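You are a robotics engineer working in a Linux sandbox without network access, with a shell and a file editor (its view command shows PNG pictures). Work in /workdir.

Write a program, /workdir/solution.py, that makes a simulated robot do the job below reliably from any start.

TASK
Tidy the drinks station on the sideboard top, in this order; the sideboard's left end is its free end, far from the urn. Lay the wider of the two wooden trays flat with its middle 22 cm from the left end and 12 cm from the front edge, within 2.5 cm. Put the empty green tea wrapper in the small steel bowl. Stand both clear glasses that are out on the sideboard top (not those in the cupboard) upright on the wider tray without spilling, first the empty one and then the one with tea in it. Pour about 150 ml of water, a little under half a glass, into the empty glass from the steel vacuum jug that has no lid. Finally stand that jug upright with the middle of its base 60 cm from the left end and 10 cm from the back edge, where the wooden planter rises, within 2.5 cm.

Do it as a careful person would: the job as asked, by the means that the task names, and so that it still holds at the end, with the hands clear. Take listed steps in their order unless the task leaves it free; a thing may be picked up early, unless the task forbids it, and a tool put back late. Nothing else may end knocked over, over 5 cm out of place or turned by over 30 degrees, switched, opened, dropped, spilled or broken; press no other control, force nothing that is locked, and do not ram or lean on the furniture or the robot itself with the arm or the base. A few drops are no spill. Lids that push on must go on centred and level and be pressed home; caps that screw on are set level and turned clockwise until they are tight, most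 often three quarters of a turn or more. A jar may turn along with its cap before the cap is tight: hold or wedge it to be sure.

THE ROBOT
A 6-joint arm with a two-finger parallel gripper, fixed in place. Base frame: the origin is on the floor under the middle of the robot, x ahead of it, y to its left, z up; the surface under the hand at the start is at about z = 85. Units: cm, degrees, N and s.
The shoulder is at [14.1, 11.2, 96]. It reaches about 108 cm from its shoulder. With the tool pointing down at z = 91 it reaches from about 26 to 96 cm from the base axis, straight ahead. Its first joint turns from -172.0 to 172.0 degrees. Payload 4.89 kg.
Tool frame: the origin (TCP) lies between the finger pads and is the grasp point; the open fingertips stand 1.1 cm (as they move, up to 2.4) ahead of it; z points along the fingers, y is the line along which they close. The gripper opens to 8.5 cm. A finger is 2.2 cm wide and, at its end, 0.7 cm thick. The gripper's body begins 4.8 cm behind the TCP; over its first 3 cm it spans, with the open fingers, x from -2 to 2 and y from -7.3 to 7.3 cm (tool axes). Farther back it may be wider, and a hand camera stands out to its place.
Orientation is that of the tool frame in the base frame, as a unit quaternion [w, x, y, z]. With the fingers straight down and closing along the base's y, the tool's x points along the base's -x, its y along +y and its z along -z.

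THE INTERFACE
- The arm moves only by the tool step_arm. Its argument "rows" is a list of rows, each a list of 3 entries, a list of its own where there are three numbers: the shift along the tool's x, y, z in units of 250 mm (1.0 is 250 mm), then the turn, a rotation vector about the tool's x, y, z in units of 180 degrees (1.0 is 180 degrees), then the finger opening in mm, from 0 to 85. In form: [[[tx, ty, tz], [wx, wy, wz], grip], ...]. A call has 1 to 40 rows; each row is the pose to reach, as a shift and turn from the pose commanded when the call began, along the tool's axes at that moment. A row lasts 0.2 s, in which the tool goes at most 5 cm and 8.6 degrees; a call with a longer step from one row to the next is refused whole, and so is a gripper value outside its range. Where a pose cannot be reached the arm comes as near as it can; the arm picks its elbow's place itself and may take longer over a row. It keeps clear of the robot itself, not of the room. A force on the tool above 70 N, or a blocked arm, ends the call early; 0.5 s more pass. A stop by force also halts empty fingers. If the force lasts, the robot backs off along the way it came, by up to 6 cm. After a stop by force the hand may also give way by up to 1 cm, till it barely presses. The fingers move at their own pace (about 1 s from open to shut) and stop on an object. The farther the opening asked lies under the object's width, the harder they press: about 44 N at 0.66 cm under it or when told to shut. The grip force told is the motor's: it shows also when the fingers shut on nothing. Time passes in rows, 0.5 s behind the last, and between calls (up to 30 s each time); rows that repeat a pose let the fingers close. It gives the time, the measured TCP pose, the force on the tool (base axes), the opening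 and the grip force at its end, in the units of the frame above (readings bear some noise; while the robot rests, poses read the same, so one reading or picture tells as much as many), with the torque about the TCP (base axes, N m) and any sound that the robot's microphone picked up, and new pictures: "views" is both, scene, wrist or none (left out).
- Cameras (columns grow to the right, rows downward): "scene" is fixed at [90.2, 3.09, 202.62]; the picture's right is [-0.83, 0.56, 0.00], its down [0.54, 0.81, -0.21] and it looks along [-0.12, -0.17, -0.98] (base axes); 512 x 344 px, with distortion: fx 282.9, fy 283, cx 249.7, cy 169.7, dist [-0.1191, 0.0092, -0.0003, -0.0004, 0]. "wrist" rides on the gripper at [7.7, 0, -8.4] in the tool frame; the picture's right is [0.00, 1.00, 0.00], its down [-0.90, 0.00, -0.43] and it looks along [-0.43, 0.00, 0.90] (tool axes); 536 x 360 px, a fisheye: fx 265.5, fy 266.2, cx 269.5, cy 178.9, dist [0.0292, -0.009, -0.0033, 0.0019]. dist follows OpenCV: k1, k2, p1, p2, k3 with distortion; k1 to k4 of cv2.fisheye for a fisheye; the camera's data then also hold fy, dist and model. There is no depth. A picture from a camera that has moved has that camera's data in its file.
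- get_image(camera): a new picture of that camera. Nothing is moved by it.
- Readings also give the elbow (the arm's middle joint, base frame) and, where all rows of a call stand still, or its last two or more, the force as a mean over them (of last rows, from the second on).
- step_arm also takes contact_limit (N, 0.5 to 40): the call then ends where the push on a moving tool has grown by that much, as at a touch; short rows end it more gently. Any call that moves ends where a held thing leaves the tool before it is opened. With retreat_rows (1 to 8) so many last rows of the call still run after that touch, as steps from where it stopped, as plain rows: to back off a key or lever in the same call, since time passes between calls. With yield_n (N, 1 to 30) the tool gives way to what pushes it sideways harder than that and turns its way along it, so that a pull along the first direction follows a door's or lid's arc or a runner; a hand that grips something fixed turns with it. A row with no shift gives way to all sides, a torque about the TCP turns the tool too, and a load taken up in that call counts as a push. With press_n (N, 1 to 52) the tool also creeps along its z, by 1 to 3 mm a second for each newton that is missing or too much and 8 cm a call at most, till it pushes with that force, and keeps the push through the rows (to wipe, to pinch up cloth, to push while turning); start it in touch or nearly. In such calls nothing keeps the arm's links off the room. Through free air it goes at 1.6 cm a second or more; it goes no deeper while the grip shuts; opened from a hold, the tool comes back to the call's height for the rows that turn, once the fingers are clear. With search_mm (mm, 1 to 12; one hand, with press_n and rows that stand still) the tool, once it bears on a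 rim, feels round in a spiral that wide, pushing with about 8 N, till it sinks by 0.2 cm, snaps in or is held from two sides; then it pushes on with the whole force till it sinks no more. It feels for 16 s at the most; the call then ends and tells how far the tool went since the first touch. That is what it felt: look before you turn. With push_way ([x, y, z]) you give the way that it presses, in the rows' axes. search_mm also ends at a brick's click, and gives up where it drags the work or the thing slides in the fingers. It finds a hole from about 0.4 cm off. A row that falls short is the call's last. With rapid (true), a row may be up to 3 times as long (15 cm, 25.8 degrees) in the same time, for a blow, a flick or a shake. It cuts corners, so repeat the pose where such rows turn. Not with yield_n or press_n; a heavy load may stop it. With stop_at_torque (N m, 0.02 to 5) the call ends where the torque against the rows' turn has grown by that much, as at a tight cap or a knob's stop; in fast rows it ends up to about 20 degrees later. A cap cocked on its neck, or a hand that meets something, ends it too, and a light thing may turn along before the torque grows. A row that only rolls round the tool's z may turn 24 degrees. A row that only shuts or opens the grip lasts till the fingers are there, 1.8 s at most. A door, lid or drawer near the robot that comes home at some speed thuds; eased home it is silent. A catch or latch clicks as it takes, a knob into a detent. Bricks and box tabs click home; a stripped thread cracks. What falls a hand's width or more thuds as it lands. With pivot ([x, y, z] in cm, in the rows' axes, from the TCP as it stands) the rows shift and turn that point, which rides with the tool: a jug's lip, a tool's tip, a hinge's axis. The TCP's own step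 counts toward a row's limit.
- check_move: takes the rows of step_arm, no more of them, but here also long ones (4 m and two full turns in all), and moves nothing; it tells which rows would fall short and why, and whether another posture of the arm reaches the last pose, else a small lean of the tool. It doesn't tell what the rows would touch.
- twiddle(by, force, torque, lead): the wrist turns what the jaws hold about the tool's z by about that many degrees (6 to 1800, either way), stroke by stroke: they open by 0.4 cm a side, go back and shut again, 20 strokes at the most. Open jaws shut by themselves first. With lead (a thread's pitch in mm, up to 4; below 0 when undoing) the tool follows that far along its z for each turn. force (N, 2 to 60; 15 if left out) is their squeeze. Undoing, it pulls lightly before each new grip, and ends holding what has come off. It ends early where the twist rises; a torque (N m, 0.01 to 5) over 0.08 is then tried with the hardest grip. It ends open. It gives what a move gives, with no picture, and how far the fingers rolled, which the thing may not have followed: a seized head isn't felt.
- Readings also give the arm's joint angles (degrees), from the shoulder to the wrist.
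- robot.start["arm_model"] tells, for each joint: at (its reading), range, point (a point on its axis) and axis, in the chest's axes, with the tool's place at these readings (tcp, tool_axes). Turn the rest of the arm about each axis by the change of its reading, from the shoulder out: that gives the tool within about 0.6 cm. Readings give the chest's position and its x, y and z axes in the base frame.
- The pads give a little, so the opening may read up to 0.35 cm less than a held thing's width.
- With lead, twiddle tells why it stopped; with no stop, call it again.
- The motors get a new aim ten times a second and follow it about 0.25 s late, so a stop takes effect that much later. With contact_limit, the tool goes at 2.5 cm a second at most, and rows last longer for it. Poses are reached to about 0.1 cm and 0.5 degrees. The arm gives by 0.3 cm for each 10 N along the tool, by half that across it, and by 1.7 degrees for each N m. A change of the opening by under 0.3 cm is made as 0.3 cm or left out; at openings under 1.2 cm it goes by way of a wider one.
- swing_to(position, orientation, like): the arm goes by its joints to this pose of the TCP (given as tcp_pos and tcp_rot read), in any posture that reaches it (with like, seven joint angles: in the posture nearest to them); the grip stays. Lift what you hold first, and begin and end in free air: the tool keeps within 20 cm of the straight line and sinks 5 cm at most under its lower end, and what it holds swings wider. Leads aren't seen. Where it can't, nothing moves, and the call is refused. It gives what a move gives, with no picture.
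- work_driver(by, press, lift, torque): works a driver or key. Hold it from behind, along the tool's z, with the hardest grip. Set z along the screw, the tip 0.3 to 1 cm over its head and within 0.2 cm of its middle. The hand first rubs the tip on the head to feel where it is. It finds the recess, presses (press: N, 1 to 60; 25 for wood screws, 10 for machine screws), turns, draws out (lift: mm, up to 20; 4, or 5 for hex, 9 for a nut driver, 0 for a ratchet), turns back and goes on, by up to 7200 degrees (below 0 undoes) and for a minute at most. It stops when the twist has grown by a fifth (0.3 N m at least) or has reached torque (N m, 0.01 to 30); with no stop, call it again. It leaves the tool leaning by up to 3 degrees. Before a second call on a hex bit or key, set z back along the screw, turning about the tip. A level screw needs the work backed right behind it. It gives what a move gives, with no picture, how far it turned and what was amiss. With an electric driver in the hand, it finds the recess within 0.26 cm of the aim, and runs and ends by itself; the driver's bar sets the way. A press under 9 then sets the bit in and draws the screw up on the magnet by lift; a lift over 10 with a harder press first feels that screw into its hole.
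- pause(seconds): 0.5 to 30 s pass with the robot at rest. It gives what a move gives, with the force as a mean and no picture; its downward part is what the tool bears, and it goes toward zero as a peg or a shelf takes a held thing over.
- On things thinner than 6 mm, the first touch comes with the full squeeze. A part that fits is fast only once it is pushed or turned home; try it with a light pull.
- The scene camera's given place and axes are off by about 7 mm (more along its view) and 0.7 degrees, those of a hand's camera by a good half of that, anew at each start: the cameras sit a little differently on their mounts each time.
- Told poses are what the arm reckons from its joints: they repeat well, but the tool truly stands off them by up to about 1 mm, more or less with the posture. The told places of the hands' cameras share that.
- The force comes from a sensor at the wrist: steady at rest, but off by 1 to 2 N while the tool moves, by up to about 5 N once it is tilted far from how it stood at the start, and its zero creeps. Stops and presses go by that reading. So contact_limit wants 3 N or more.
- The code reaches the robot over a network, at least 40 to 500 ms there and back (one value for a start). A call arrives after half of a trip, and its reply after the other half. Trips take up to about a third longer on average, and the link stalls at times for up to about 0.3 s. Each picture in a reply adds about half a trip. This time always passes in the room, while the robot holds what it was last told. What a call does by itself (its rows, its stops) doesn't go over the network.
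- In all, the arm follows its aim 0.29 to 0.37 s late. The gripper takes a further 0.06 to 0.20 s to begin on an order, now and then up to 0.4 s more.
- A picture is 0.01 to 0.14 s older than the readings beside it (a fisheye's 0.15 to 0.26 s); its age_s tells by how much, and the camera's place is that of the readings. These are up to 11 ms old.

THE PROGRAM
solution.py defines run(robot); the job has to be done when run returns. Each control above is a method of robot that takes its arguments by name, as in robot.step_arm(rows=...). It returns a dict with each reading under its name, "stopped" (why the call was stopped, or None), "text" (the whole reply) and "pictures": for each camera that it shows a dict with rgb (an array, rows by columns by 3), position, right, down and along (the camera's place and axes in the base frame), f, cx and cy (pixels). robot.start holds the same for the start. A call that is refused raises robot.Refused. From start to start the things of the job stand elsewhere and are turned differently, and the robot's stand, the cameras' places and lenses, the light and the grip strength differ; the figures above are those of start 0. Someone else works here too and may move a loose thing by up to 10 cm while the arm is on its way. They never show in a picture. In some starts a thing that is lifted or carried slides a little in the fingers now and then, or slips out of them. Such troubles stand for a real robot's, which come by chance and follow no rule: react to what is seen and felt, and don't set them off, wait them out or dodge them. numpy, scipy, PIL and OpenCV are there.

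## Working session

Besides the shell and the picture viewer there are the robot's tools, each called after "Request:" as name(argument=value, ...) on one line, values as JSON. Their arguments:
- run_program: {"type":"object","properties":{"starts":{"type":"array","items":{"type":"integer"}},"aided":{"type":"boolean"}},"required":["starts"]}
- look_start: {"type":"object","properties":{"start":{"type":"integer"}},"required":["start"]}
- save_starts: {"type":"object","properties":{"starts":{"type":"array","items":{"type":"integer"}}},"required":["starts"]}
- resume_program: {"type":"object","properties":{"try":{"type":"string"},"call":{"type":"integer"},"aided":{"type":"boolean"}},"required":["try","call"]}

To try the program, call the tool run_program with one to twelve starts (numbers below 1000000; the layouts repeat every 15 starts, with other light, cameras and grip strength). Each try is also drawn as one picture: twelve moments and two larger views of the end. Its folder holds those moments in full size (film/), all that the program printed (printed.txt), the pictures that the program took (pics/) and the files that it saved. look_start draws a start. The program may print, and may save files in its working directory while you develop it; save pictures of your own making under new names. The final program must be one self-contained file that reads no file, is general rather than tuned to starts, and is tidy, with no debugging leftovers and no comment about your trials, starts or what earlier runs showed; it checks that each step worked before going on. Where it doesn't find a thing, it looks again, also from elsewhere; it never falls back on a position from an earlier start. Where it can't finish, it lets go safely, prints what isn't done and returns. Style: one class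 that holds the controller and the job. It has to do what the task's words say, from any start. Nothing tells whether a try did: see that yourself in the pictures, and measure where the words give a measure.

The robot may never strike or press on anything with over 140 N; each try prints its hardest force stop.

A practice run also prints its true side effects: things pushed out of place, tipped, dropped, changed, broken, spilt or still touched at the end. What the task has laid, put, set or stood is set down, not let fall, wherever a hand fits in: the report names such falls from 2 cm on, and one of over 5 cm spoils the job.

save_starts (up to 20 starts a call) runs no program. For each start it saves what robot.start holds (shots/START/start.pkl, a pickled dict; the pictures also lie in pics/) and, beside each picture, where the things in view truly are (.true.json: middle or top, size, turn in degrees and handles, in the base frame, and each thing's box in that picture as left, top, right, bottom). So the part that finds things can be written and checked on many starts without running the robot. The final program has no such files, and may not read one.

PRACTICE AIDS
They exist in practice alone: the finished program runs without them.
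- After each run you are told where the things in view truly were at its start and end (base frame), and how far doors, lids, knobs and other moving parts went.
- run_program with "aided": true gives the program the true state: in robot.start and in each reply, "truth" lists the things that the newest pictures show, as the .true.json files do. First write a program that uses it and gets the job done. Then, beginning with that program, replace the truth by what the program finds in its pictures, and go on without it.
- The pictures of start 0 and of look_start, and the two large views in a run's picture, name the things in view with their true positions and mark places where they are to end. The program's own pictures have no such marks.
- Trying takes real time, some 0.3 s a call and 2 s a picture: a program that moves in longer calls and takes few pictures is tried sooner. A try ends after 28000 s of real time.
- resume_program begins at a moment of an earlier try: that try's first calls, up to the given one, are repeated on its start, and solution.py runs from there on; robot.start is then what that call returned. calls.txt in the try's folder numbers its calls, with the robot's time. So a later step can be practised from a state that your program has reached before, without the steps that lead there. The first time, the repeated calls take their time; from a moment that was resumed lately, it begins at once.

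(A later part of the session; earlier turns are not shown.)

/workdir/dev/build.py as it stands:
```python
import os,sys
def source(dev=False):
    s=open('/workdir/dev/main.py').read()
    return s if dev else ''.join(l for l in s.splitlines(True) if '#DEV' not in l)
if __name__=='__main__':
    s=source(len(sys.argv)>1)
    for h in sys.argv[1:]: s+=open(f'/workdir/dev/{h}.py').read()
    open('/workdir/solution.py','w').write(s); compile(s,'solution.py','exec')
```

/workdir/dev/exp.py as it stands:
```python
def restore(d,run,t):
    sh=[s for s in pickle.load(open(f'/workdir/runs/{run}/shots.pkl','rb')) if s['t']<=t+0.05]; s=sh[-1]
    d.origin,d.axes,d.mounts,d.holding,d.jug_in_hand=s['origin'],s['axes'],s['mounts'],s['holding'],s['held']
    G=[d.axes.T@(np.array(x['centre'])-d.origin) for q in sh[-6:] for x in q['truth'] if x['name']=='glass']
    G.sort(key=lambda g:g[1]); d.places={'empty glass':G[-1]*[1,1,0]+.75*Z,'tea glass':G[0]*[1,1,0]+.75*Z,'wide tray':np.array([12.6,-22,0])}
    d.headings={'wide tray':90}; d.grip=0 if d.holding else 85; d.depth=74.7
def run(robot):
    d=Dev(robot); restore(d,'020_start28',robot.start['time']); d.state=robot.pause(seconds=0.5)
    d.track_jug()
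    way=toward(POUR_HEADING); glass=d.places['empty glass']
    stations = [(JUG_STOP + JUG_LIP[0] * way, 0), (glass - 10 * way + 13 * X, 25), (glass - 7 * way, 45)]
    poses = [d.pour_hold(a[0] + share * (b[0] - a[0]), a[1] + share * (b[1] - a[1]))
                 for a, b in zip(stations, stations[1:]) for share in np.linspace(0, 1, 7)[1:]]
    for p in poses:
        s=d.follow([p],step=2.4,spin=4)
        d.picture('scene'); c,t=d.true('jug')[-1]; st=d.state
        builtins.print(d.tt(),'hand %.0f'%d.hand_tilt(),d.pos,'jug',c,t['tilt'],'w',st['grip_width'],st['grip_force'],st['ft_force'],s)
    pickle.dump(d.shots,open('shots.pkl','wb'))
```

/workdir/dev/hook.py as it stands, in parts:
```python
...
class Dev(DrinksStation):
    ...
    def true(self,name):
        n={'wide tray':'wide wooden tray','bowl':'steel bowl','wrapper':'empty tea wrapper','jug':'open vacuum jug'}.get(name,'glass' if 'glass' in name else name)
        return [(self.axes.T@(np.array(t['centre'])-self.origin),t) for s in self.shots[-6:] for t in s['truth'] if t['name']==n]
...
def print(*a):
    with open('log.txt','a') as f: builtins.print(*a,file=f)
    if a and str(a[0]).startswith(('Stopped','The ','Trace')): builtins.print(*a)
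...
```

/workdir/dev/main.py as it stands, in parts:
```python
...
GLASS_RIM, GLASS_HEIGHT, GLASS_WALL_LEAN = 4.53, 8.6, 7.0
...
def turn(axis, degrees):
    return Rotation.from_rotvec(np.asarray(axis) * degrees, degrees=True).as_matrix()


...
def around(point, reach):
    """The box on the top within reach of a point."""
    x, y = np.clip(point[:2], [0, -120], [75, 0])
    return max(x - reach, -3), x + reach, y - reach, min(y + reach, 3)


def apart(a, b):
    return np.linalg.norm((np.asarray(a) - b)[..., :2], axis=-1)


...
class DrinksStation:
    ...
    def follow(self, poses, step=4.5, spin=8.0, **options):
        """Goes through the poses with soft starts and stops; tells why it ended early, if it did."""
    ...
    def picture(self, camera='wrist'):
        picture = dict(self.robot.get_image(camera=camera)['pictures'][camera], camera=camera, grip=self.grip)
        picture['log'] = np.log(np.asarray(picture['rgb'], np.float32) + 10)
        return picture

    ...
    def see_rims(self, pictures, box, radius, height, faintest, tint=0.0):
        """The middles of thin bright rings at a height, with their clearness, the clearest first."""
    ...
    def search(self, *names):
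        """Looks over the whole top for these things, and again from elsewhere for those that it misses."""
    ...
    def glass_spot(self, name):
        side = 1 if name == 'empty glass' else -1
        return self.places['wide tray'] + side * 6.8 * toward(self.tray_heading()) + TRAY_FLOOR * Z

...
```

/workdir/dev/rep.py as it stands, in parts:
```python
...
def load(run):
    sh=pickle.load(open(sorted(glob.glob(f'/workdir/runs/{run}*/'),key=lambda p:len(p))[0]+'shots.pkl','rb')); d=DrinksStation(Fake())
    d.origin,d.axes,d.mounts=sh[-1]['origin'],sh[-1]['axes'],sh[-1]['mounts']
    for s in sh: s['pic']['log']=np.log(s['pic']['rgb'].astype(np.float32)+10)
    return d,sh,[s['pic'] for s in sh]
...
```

```bash
cd /workdir && python - <<'E'
import glob,re,numpy as np
for f in sorted(glob.glob('runs/020*/log.txt')):
    row=[]
    for l in open(f):
        m=re.search(r'jug \[(\d+), (\d+)\] \[(.*?)\] hd (\S+) tilt (\S+) m (\S+) errC \[(.*?)\].*true tilt (\S+)',l)
        if m and float(m[3].split()[2])!=0 and float(m[8])<20:
            row.append('z%.1f(%.1f) t%s hd%s'%(float(m[3].split()[2]),float(m[3].split()[2])-float(m[7].split()[2]),m[8],m[4]))
        if 'WEIGHT' in l or 'shut 1' in l: row.append(' '.join(l.split()[1:]))
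    print(f[9:16],' | '.join(row))
E
grep -n "left the tool" runs/020*/log.txt runs/019*/log.txt runs/018*/log.txt| cut -c1-150
```

```text
start14 
start15 shut 1.52 21.5 | z1.3(0.8) t7 hd-12 | WEIGHT 10.14 1.76 | z1.0(0.6) t5 hd-100 | z0.7(0.4) t4 hd-93 | z1.1(0.6) t5 hd-92 | z1.1(0.6) t4 hd-92
start16 shut 1.52 41.3 | z2.2(1.6) t3 hd-11 | WEIGHT 10.75 1.6 | z0.7(0.6) t3 hd-90 | z1.8(1.6) t2 hd-93 | z2.0(1.6) t1 hd-92 | z1.7(1.3) t1 hd-88
start17 shut 1.52 31.5 | z0.7(0.8) t7 hd-12 | WEIGHT 10.99 1.72 | z1.5(1.6) t1 hd-99 | z1.3(0.6) t3 hd-99 | z1.4(0.8) t4 hd-93 | z1.5(1.1) t2 hd-90
start18 shut 1.48 43.4 | z1.5(2.0) t0 hd-15 | WEIGHT 11.54 1.51 | z1.4(2.0) t2 hd-98 | z1.5(1.0) t1 hd-99 | z2.0(1.6) t1 hd-92 | z1.5(1.3) t0 hd-91
start19 shut 1.49 23.6 | z1.2(0.8) t7 hd-11 | WEIGHT 10.10 1.75 | z0.7(0.5) t4 hd-96 | z0.4(0.4) t4 hd-94 | z0.8(0.7) t6 hd-95 | z1.6(1.5) t1 hd-94
start21 shut 1.5 22.2 | z1.2(0.8) t8 hd-12 | WEIGHT 10.81 1.8 | z0.9(0.7) t5 hd-104 | z0.7(0.5) t4 hd-93 | z1.1(0.7) t6 hd-93 | z1.2(1.0) t2 hd-93
start24 shut 1.52 33.1 | z1.7(0.8) t7 hd-14 | WEIGHT 11.30 1.7 | z1.3(0.6) t2 hd-100 | z1.4(1.1) t2 hd-95 | z1.9(1.3) t2 hd-90 | z1.8(1.2) t1 hd-89
start25 shut 1.47 37.7 | z1.2(1.4) t3 hd-12 | WEIGHT 11.28 1.6 | z1.4(1.6) t2 hd-97 | z2.0(1.1) t1 hd-96 | z2.0(1.2) t2 hd-93 | z1.4(1.1) t0 hd-91
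start26 shut 1.53 37.0 | z0.8(1.0) t7 hd-14 | WEIGHT 11.37 1.68 | z0.9(1.5) t3 hd-100 | z0.9(0.9) t3 hd-95 | z1.3(1.2) t3 hd-95 | z2.1(1.5) t1 hd-93
start27 shut 1.48 27.8 | z1.1(0.8) t7 hd-12 | WEIGHT 10.51 1.76 | z1.1(1.1) t3 hd-99 | z1.0(0.5) t4 hd-99 | z1.4(1.0) t4 hd-92 | z1.6(1.4) t3 hd-89
start28 shut 1.48 30.8 | z1.4(0.8) t7 hd-13 | WEIGHT 10.88 1.76 | z1.1(0.4) t2 hd-101 | z0.8(4.9) t0 hd-98
runs/020_start14/log.txt:12:  57.7    stop [ 19.61 -24.95   1.9 ] w 8.56 F [-0.7, -1.2, 3.5] stopped in row 7: the held thing left the tool; the com
runs/020_start14/log.txt:19:  82.1    stop [ 12.09 -21.91   7.06] w 8.52 F [0.0, 0.0, -0.1] stopped in row 3: the held thing left the tool; the com
runs/020_start14/log.txt:23:  94.1    stop [ 12.05 -22.04   8.01] w 8.52 F [0.1, -0.2, 0.1] stopped in row 3: the held thing left the tool; the com
runs/020_start14/log.txt:30: 117.3    stop [ 11.95 -21.98   8.18] w 8.52 F [0.0, 0.1, -1.1] stopped in row 3: the held thing left the tool; the com
runs/020_start16/log.txt:12:  66.2    stop [ 33.68 -26.14   1.86] w 8.51 F [-2.1, -0.5, 3.7] stopped in row 5: the held thing left the tool; the com
runs/020_start16/log.txt:16:  84.0    stop [ 12.12 -22.05   7.86] w 8.51 F [0.3, 0.0, -0.1] stopped in row 3: the held thing left the tool; the com
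runs/020_start16/log.txt:21: 107.4    stop [ 12.41 -85.81   3.19] w 0.56 F [0.3, 0.1, -0.5] stopped in row 12: the held thing left the tool; the co
runs/020_start17/log.txt:12:  72.8    stop [ 12.14 -22.03   7.94] w 8.53 F [-0.2, -0.9, -1.2] stopped in row 3: the held thing left the tool; the com
runs/020_start18/log.txt:12:  65.5    stop [ 12.18 -22.12   8.73] w 8.52 F [0.5, 0.7, -0.8] stopped in row 3: the held thing left the tool; the com
runs/020_start18/log.txt:16:  79.3    stop [ 12.12 -21.99   7.13] w 8.52 F [-0.3, 0.4, -0.2] stopped in row 3: the held thing left the tool; the com
runs/020_start21/log.txt:19: 101.8    stop [ 12.05 -85.93   3.26] w 0.48 F [0.0, 0.2, 0.1] stopped in row 12: the held thing left the tool; the co
runs/020_start24/log.txt:15:  70.6    stop [ 12.15 -21.9    6.99] w 8.51 F [0.1, 0.2, 0.0] stopped in row 3: the held thing left the tool; the com
runs/020_start25/log.txt:12:  64.3    stop [ 34.34 -26.44   1.92] w 8.51 F [-3.8, -0.8, 6.4] stopped in row 4: the held thing left the tool; the com
runs/020_start25/log.txt:16:  82.5    stop [ 12.14 -21.89   7.9 ] w 8.51 F [-0.6, 0.0, 0.7] stopped in row 3: the held thing left the tool; the com
runs/020_start26/log.txt:12:  58.9    stop [ 33.78 -26.11   1.92] w 8.53 F [-1.2, 0.3, 2.6] stopped in row 5: the held thing left the tool; the com
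runs/020_start26/log.txt:16:  75.3    stop [ 12.12 -22.12   7.87] w 8.53 F [-0.5, -0.4, -0.2] stopped in row 3: the held thing left the tool; the com
runs/020_start28/log.txt:12:  55.6    stop [ 34.2  -26.41   1.89] w 8.53 F [-2.5, -0.4, 0.0] stopped in row 5: the held thing left the tool; the com
runs/020_start28/log.txt:16:  71.6    stop [ 12.14 -22.     7.84] w 8.53 F [-0.9, -0.2, -0.8] stopped in row 3: the held thing left the tool; the com
runs/020_start28/log.txt:20:  83.6    stop [ 12.1  -22.     7.24] w 8.53 F [-0.2, 0.6, 0.2] stopped in row 3: the held thing left the tool; the com
runs/020_start28/log.txt:56: 283.9    stop [14.81  4.07 19.5 ] w 0.0 F [-0.8, 0.6, -1.4] stopped in row 6: the held thing left the tool; the com
runs/020_start28/log.txt:57:Stopped: the jug did not get through (stopped in row 6: the held thing left the tool; the commanded pose is now the measur
runs/018_start10/log.txt:12:  57.8    stop [ 34.4 -26.4   1.9] w 8.53 F [-1.6, -1.7, 4.2] stopped in row 4: the held thing left the tool; the com
runs/018_start10/log.txt:23: 108.9    stop [ 12.31 -85.89   7.79] w 0.92 F [0.4, -1.1, 0.5] stopped in row 4: the held thing left the tool; the com
runs/018_start12/log.txt:12:  56.7    stop [ 12.14 -21.87   7.  ] w 8.52 F [0.8, 0.8, -0.3] stopped in row 3: the held thing left the tool; the com
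runs/018_start14/log.txt:12:  57.2    stop [ 19.81 -25.06   1.91] w 8.52 F [-1.1, -1.4, 3.2] stopped in row 7: the held thing left the tool; the com
runs/018_start14/log.txt:16:  73.2    stop [ 12.1  -21.96   7.  ] w 8.52 F [0.4, -0.2, -0.4] stopped in row 3: the held thing left the tool; the com
runs/018_start14/log.txt:24:  96.8    stop [ 12.09 -21.93   7.91] w 8.52 F [-0.2, 0.0, 0.0] stopped in row 3: the held thing left the tool; the com
runs/018_start9/log.txt:12:  61.4    stop [ 30.46 -25.59   1.86] w 8.53 F [-0.4, 0.5, 0.5] stopped in row 8: the held thing left the tool; the com
runs/018_start9/log.txt:19:  89.0    stop [ 12.06 -22.     6.99] w 8.53 F [0.1, 0.4, 0.0] stopped in row 3: the held thing left the tool; the com
```

```bash
cd /workdir && grep -n "shut 1.5\|WEIGHT" runs/020_start15/log.txt; awk '$2>318 && $2<340' runs/020_start15/calls.txt | tr '\n' ';'
```

```text
45: 310.3 shut 1.52 21.5
47: 313.8 WEIGHT 10.14 1.76
151 321.8 s step_arm;152 322.2 s get_image;153 322.8 s get_image;154 328.9 s step_arm;155 329.3 s get_image;156 329.9 s get_image;157 330.4 s get_image;158 333.3 s step_arm;159 333.7 s get_image;160 334.3 s get_image;161 336.6 s step_arm;162 338.4 s pause;
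```

```bash
cd /workdir && awk '$2>305 && $2<322' runs/020_start15/calls.txt | tr '\n' ';'
python - <<'E'
s=open('dev/exp.py').read()
s=s[:s.index('def run(')]+'''def run(robot):
    d=Dev(robot); restore(d,'020_start15',313.9); d.state=robot.pause(seconds=0.5)
    def rec(tag,s=None):
        d.picture('scene'); c,t=d.true('jug')[-1]; st=d.state; h=d.axes.T@(np.array(t['handles'][0])-d.origin)
        builtins.print(tag,'jug',c,t['tilt'],'handle in tool',(h-d.pos)@d.ori,'w',st['grip_width'],st['ft_force'],s or '')
    rec('start')
    for i in range(4):
        s=d.follow([(d.pos+1.2*Z,d.ori)],step=0.8); rec('up',s)
    ax=turn(Z,-13)@Y
    for i in range(5):
        s=d.follow([(d.pos,turn(ax,-4)@d.ori)],step=0.8,spin=3); rec('back',s)
    for i in range(2):
        s=d.follow([(d.pos-12*X,d.ori)],step=2.4,contact_limit=6); rec('carry',s)
    for i in range(4):
        s=d.follow([(d.pos+(-1)**i*5*X-1.5*Z,d.ori)],step=2.4,contact_limit=6); rec('sink',s)
    pickle.dump(d.shots,open('shots.pkl','wb'))
'''
open('dev/exp.py','w').write(s)
E
python dev/build.py hook exp
```

```text
144 306.7 s step_arm;145 308.1 s pause;146 310.3 s step_arm;147 312.4 s step_arm;148 313.8 s pause;149 314.1 s get_image;150 314.7 s get_image;151 321.8 s step_arm;
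```

Request:
resume_program(try="020_start15", call=146, aided=true)

```text
start 15: the program ran to its end; ended at 360 s after 32 calls; force stops 0; side effects: jug open is still touched; picture: runs/022_start15/film.png
truly, at the start (base frame, cm): wide wooden tray middle [90.0, -1.3, 85.9], turned -163.0 degrees; sideboard top top [73.9, -67.5, 85.0], turned -90.0 degrees; empty tea wrapper middle [48.7, -55.3, 86.1], its own corners [[45.6, -54.0, 86.1], [46.4, -59.1, 86.0], [53.3, -57.4, 86.0], [51.6, -50.9, 86.2]], 100% lying open; steel bowl middle [51.5, -22.2, 87.6], turned -49.0 degrees; glass middle [82.0, -49.1, 89.3], turned 9.0 degrees; glass middle [76.0, -26.2, 89.3], turned -41.0 degrees; open vacuum jug middle [102.0, 22.7, 99.9], turned 167.0 degrees; jug row's left end top [103.0, -29.5, 85.0], turned -90.0 degrees
truly, at the end (base frame, cm): wide wooden tray middle [49.0, 8.8, 85.9], turned -95.0 degrees; sideboard top top [73.9, -67.5, 85.0], turned -90.0 degrees; empty tea wrapper middle [51.0, -21.2, 86.8], its own corners [[48.9, -21.9, 85.5], [47.8, -22.6, 86.1], [54.8, -22.7, 87.1], [54.0, -20.2, 85.4]], 51% lying open; steel bowl middle [51.5, -22.2, 87.6], turned -49.0 degrees; glass middle [49.7, 15.6, 90.1], turned 50.0 degrees; open vacuum jug middle [81.2, 21.3, 100.2], turned 158.0 degrees; jug row's left end top [103.0, -29.5, 85.0], turned -90.0 degrees
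truly, parts that move: far left sideboard drawer slides from 0 (shut) to 320 (open) mm: 0 at the start, 0 to 0 on the way, 0 at the end; middle left sideboard drawer slides from 0 (shut) to 320 (open) mm: 0 at the start, 0 to 0 on the way, 0 at the end; tea jug lid turns from 0 (shut) to 78 (open) degrees: -0 at the start, -0 to -0 on the way, -0 at the end; water jug lid turns from 0 (shut) to 78 (open) degrees: -0 at the start, -0 to -0 on the way, -0 at the end; middle right sideboard drawer slides from 0 (shut) to 320 (open) mm: 0 at the start, 0 to 0 on the way, 0 at the end
start jug [65.2  -7.84 14.9 ] 0 handle in tool [-2.38 -0.11 -1.25] w 1.52 [2.1, -2.1, -3.8] 
up jug [64.9  -7.74 15.4 ] 4 handle in tool [-2.3  -0.22 -1.25] w 1.6 [-0.3, -1.8, -14.1] 
up jug [64.6  -7.64 16.  ] 8 handle in tool [-2.34 -0.49 -1.11] w 1.79 [-0.9, -1.4, -15.1] 
up jug [64.1  -8.14 16.8 ] 12 handle in tool [-2.29 -0.57 -1.01] w 1.95 [-1.3, -1.2, -15.9] 
up jug [64.1  -8.34 18.1 ] 11 handle in tool [-2.28 -0.64 -1.02] w 1.95 [-1.2, -1.1, -16.0] 
back jug [64.4  -8.44 18.5 ] 8 handle in tool [-2.32 -0.64 -1.02] w 1.95 [-0.8, -1.9, -15.9] 
back jug [64.51 -8.64 18.9 ] 6 handle in tool [-2.3  -0.74 -0.92] w 2.03 [-1.3, -1.4, -16.3] 
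back jug [64.71 -8.84 19.1 ] 4 handle in tool [-2.26 -0.79 -0.87] w 2.16 [-1.1, -2.1, -16.4] 
back jug [64.81 -9.04 19.5 ] 3 handle in tool [-2.28 -0.83 -0.88] w 2.24 [-2.5, -1.3, -16.5] 
back jug [64.81 -9.34 19.7 ] 4 handle in tool [-2.2  -0.99 -0.77] w 2.43 [-1.1, -1.7, -16.4] 
carry jug [52.81 -9.34 19.6 ] 4 handle in tool [-2.12 -1.04 -0.8 ] w 2.43 [-1.4, -1.4, -16.7] 
carry jug [40.71 -9.35 19.6 ] 4 handle in tool [-2.12 -0.98 -0.77] w 2.43 [-1.4, -1.6, -15.8] 
sink jug [45.71 -9.45 18.1 ] 4 handle in tool [-2.19 -0.97 -0.75] w 2.43 [-2.1, -1.3, -15.7] 
sink jug [40.71 -9.35 16.6 ] 4 handle in tool [-2.12 -0.96 -0.81] w 2.43 [-1.0, -1.4, -15.9] 
sink jug [45.81 -9.34 15.3 ] 4 handle in tool [-2.15 -0.97 -0.76] w 2.48 [-3.2, -1.2, -13.1] 
sink jug [44.51 -9.25 15.2 ] 5 handle in tool [-2.14 -0.91 -0.74] w 2.32 [-2.7, -1.5, -11.7] stopped in row 2: the force on the tool changed by as much as was asked; the commanded pose now lies on the row's line, as far along as the tool got
```

```bash
cd /workdir && cut -c1-130 runs/020_start14/log.txt | sed -n 3,40p; python - <<'E'
exec(open('dev/rep.py').read().split("if __name__=='__main__':\n    d,")[0])
d,sh,P=load('020_start14')
last=None
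for i,s in enumerate(sh):
    T=[(np.round(d.axes.T@(np.array(t['centre'])-d.origin),1).tolist(),t.get('turn',t.get('yaw'))) for t in s['truth'] if t['name']=='wide wooden tray']
    if T and T!=last: print(i,s['t'],s['pos'],T); last=T
E
```

```text
  36.0 see wide tray 6 5 [ 45.44 -34.72] 17 err 0.15
  36.0 see narrow tray 6 5 [ 12.33 -85.61] -90 
  36.0 see bowl 6 5 [ 17.75 -48.46] 0 err 0.02
  36.0 see tea glass 6 5 [ 43.41 -59.69] 0 err 0.10
  36.0 see empty glass 6 5 [ 44.88 -76.89] 0 err 0.07
  36.0 see wrapper 6 5 [ 12.41 -85.89] 15 err 0.36
  43.6 see wide tray 11 1 [ 45.36 -34.62] 18 err 0.04
  48.7    stop [ 45.44 -34.63   1.86] w 8.52 F [0.2, -0.6, 1.0] stopped in row 11: the force on the tool changed by as 
  48.7 see wide tray 12 2 [ 45.34 -34.7 ] 15 err 0.07
  57.7    stop [ 19.61 -24.95   1.9 ] w 8.56 F [-0.7, -1.2, 3.5] stopped in row 7: the held thing left the tool; the com
  60.8 see wide tray 14 1 [ 19.72 -25.11] 44 err 0.12
  65.9    stop [ 19.62 -25.07   1.85] w 8.52 F [0.0, -0.2, 0.3] stopped in row 11: the force on the tool changed by as 
  65.9 see wide tray 15 2 [ 27.85 -23.93] 44 err 0.14
  69.4 see wide tray 17 1 [ 27.78 -24.02] 44 err 0.10
  74.4    stop [ 27.75 -24.04   1.87] w 8.52 F [0.3, -0.2, 0.5] stopped in row 10: the force on the tool changed by as 
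  74.4 see wide tray 18 2 [ 27.59 -24.05] 43 err 0.17
  82.1    stop [ 12.09 -21.91   7.06] w 8.52 F [0.0, 0.0, -0.1] stopped in row 3: the held thing left the tool; the com
  84.8 see wide tray 20 1 [ 12.77 -21.53] 84 err 0.09
  89.9    stop [ 12.84 -21.55   1.87] w 8.52 F [0.9, 0.1, 1.2] stopped in row 10: the force on the tool changed by as 
  89.9 see wide tray 21 2 [ 12.95 -21.39] 83 err 0.25
  94.1    stop [ 12.05 -22.04   8.01] w 8.52 F [0.1, -0.2, 0.1] stopped in row 3: the held thing left the tool; the com
  96.8 see wide tray 23 1 [ 12.43 -21.54] 84 err 0.12
 101.8    stop [ 12.47 -21.53   1.86] w 8.52 F [-0.7, -0.5, 0.4] stopped in row 11: the force on the tool changed by as 
 101.8 see wide tray 24 2 [ 12.63 -21.48] 83 err 0.08
 108.1 see wide tray 26 1 [ 12.08 -21.75] 84 err 0.11
 113.1    stop [ 12.07 -21.68   1.85] w 8.52 F [1.1, -0.6, 1.8] stopped in row 11: the force on the tool changed by as 
 113.1 see wide tray 27 2 [ 12.13 -21.68] 86 err 0.12
 117.3    stop [ 11.95 -21.98   8.18] w 8.52 F [0.0, 0.1, -1.1] stopped in row 3: the held thing left the tool; the com
Stopped: the tray does not come to its place. Not done: laying the wide tray; putting the wrapper in the bowl; standing the empty 
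end  121.7
0 1.2 [56.   -1.85 35.83] [([45.3, -34.6, 0.9], -163.0)]
14 60.8 [ 15.39 -29.12  24.99] [([19.6, -25.0, 0.9], -135.0)]
15 65.9 [ 19.62 -25.07   1.85] [([27.7, -23.9, 0.9], -135.0)]
20 84.8 [ 12.33 -28.09  25.06] [([12.7, -21.5, 0.9], -97.0)]
23 96.8 [ 12.28 -27.9   24.91] [([12.3, -21.6, 0.9], -96.0)]
26 108.1 [ 12.17 -27.92  24.94] [([12.0, -21.7, 0.9], -95.0)]
```

```bash
cd /workdir && python - <<'E'
exec(open('dev/rep.py').read().split("if __name__=='__main__':\n    d,")[0])
import re
for st in (15,16,17,18,19,21,24,25,26,27):
    d,sh,P=load(f'020_start{st}')
    L=open(f'runs/020_start{st}/log.txt').read()
    m=re.findall(r'see wide tray \d+ 3 \[(.*?)\] (\S+)',L)[2]
    d.places['wide tray']=np.r_[np.array(m[0].split(),float),0]; d.headings['wide tray']=float(m[1])
    g=np.r_[np.array(re.findall(r'see empty glass \d+ 3 \[(.*?)\]',L)[1].split(),float),0.75]
    out=[]
    for i,s in enumerate(sh):
        if s['holding']=='jug' and s['pic']['camera']=='scene' and s['pos'][1]>0 and s['pos'][0]<22:
            R=d.see_rims([P[i]],around(g,11),GLASS_RIM,GLASS_HEIGHT+.75,0.008,0.5)
            here=max([c for p,c in R if apart(p,g)<1.1],default=0); oth=max([c for p,c in R if apart(p,g)>1.1 and apart(p,g-13.6*Y)>3],default=0)
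            out.append('%.2f/%.2f'%(here,oth))
    print(st,' '.join(out))
E
```

```text
15 0.73/0.29 0.75/0.31 0.54/0.27 0.56/0.32 0.52/0.41 0.53/0.28 0.52/0.29 0.44/0.32 0.59/0.31
16 0.76/0.26 0.78/0.29 0.54/0.28 0.52/0.31 0.48/0.29 0.45/0.31 0.46/0.32
17 0.62/0.30 0.64/0.29 0.47/0.33 0.43/0.30 0.44/0.29 0.46/0.29 0.45/0.29 0.44/0.31 0.50/0.29
18 0.73/0.36 0.72/0.34 0.46/0.30 0.45/0.34 0.45/0.36 0.45/0.31 0.53/0.33 0.49/0.31 0.47/0.29
19 0.70/0.30 0.64/0.35 0.54/0.36 0.51/0.34 0.45/0.35 0.45/0.35 0.45/0.33 0.39/0.32 0.42/0.30 0.42/0.36
21 0.67/0.36 0.62/0.38 0.50/0.32 0.40/0.32 0.43/0.36 0.52/0.34 0.47/0.29 0.43/0.31 0.46/0.28 0.48/0.35
24 0.75/0.35 0.75/0.34 0.60/0.26 0.57/0.28 0.58/0.36 0.51/0.27 0.53/0.28 0.52/0.29 0.49/0.38 0.50/0.36
25 0.73/0.34 0.74/0.36 0.66/0.30 0.62/0.35 0.64/0.35 0.63/0.35 0.56/0.32 0.50/0.29 0.52/0.38 0.53/0.36
26 0.71/0.29 0.69/0.29 0.46/0.36 0.44/0.32 0.46/0.34 0.46/0.33 0.46/0.30 0.50/0.36
27 0.66/0.30 0.65/0.28 0.64/0.31 0.55/0.30 0.56/0.30 0.51/0.33 0.53/0.31 0.52/0.32 0.48/0.28
```

```bash
cd /workdir && python - <<'E'
exec(open('dev/rep.py').read().split("if __name__=='__main__':\n    d,")[0])
import re
for st in (15,16,17,18,19,21,24,25,26,27):
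    d,sh,P=load(f'020_start{st}')
    L=open(f'runs/020_start{st}/log.txt').read()
    out=[]
    for m in re.findall(r'see wide tray (\d+) 3 \[(.*?)\] (\S+)',L):
        i=int(m[0]); d.places['wide tray']=np.r_[np.array(m[1].split(),float),0]; d.headings['wide tray']=float(m[2])
        o=[]
        for name in ('empty glass','tea glass'):
            g=d.glass_spot(name)
            R=d.see_rims(P[i:i+3],around(g,6),GLASS_RIM,GLASS_HEIGHT+.75,0.008,0.5)
            o.append('%.2f'%max([c for p,c in R if apart(p,g)<2],default=0))
        out.append('/'.join(o))
    print(st,' '.join(out))
E
```

```text
15 0.80/0.00 0.67/0.78 0.81/0.70 0.70/0.68 0.58/0.83
16 0.74/0.00 0.66/0.77 0.72/0.66 0.56/0.66 0.51/0.71
17 0.79/0.00 0.68/0.83 0.78/0.70 0.64/0.66 0.56/0.80
18 0.68/0.00 0.56/0.78 0.67/0.70 0.51/0.67 0.49/0.71 0.51/0.81
19 0.68/0.15 0.62/0.76 0.65/0.63 0.55/0.59 0.51/0.75
21 0.77/0.13 0.65/0.83 0.69/0.69 0.56/0.71 0.58/0.77
24 0.64/0.16 0.56/0.69 0.67/0.60 0.53/0.58 0.45/0.68
25 0.76/0.00 0.72/0.78 0.71/0.66 0.57/0.66 0.60/0.76
26 0.76/0.00 0.67/0.79 0.75/0.65 0.64/0.60 0.63/0.78
27 0.71/0.00 0.62/0.80 0.70/0.68 0.55/0.70 0.47/0.76
```

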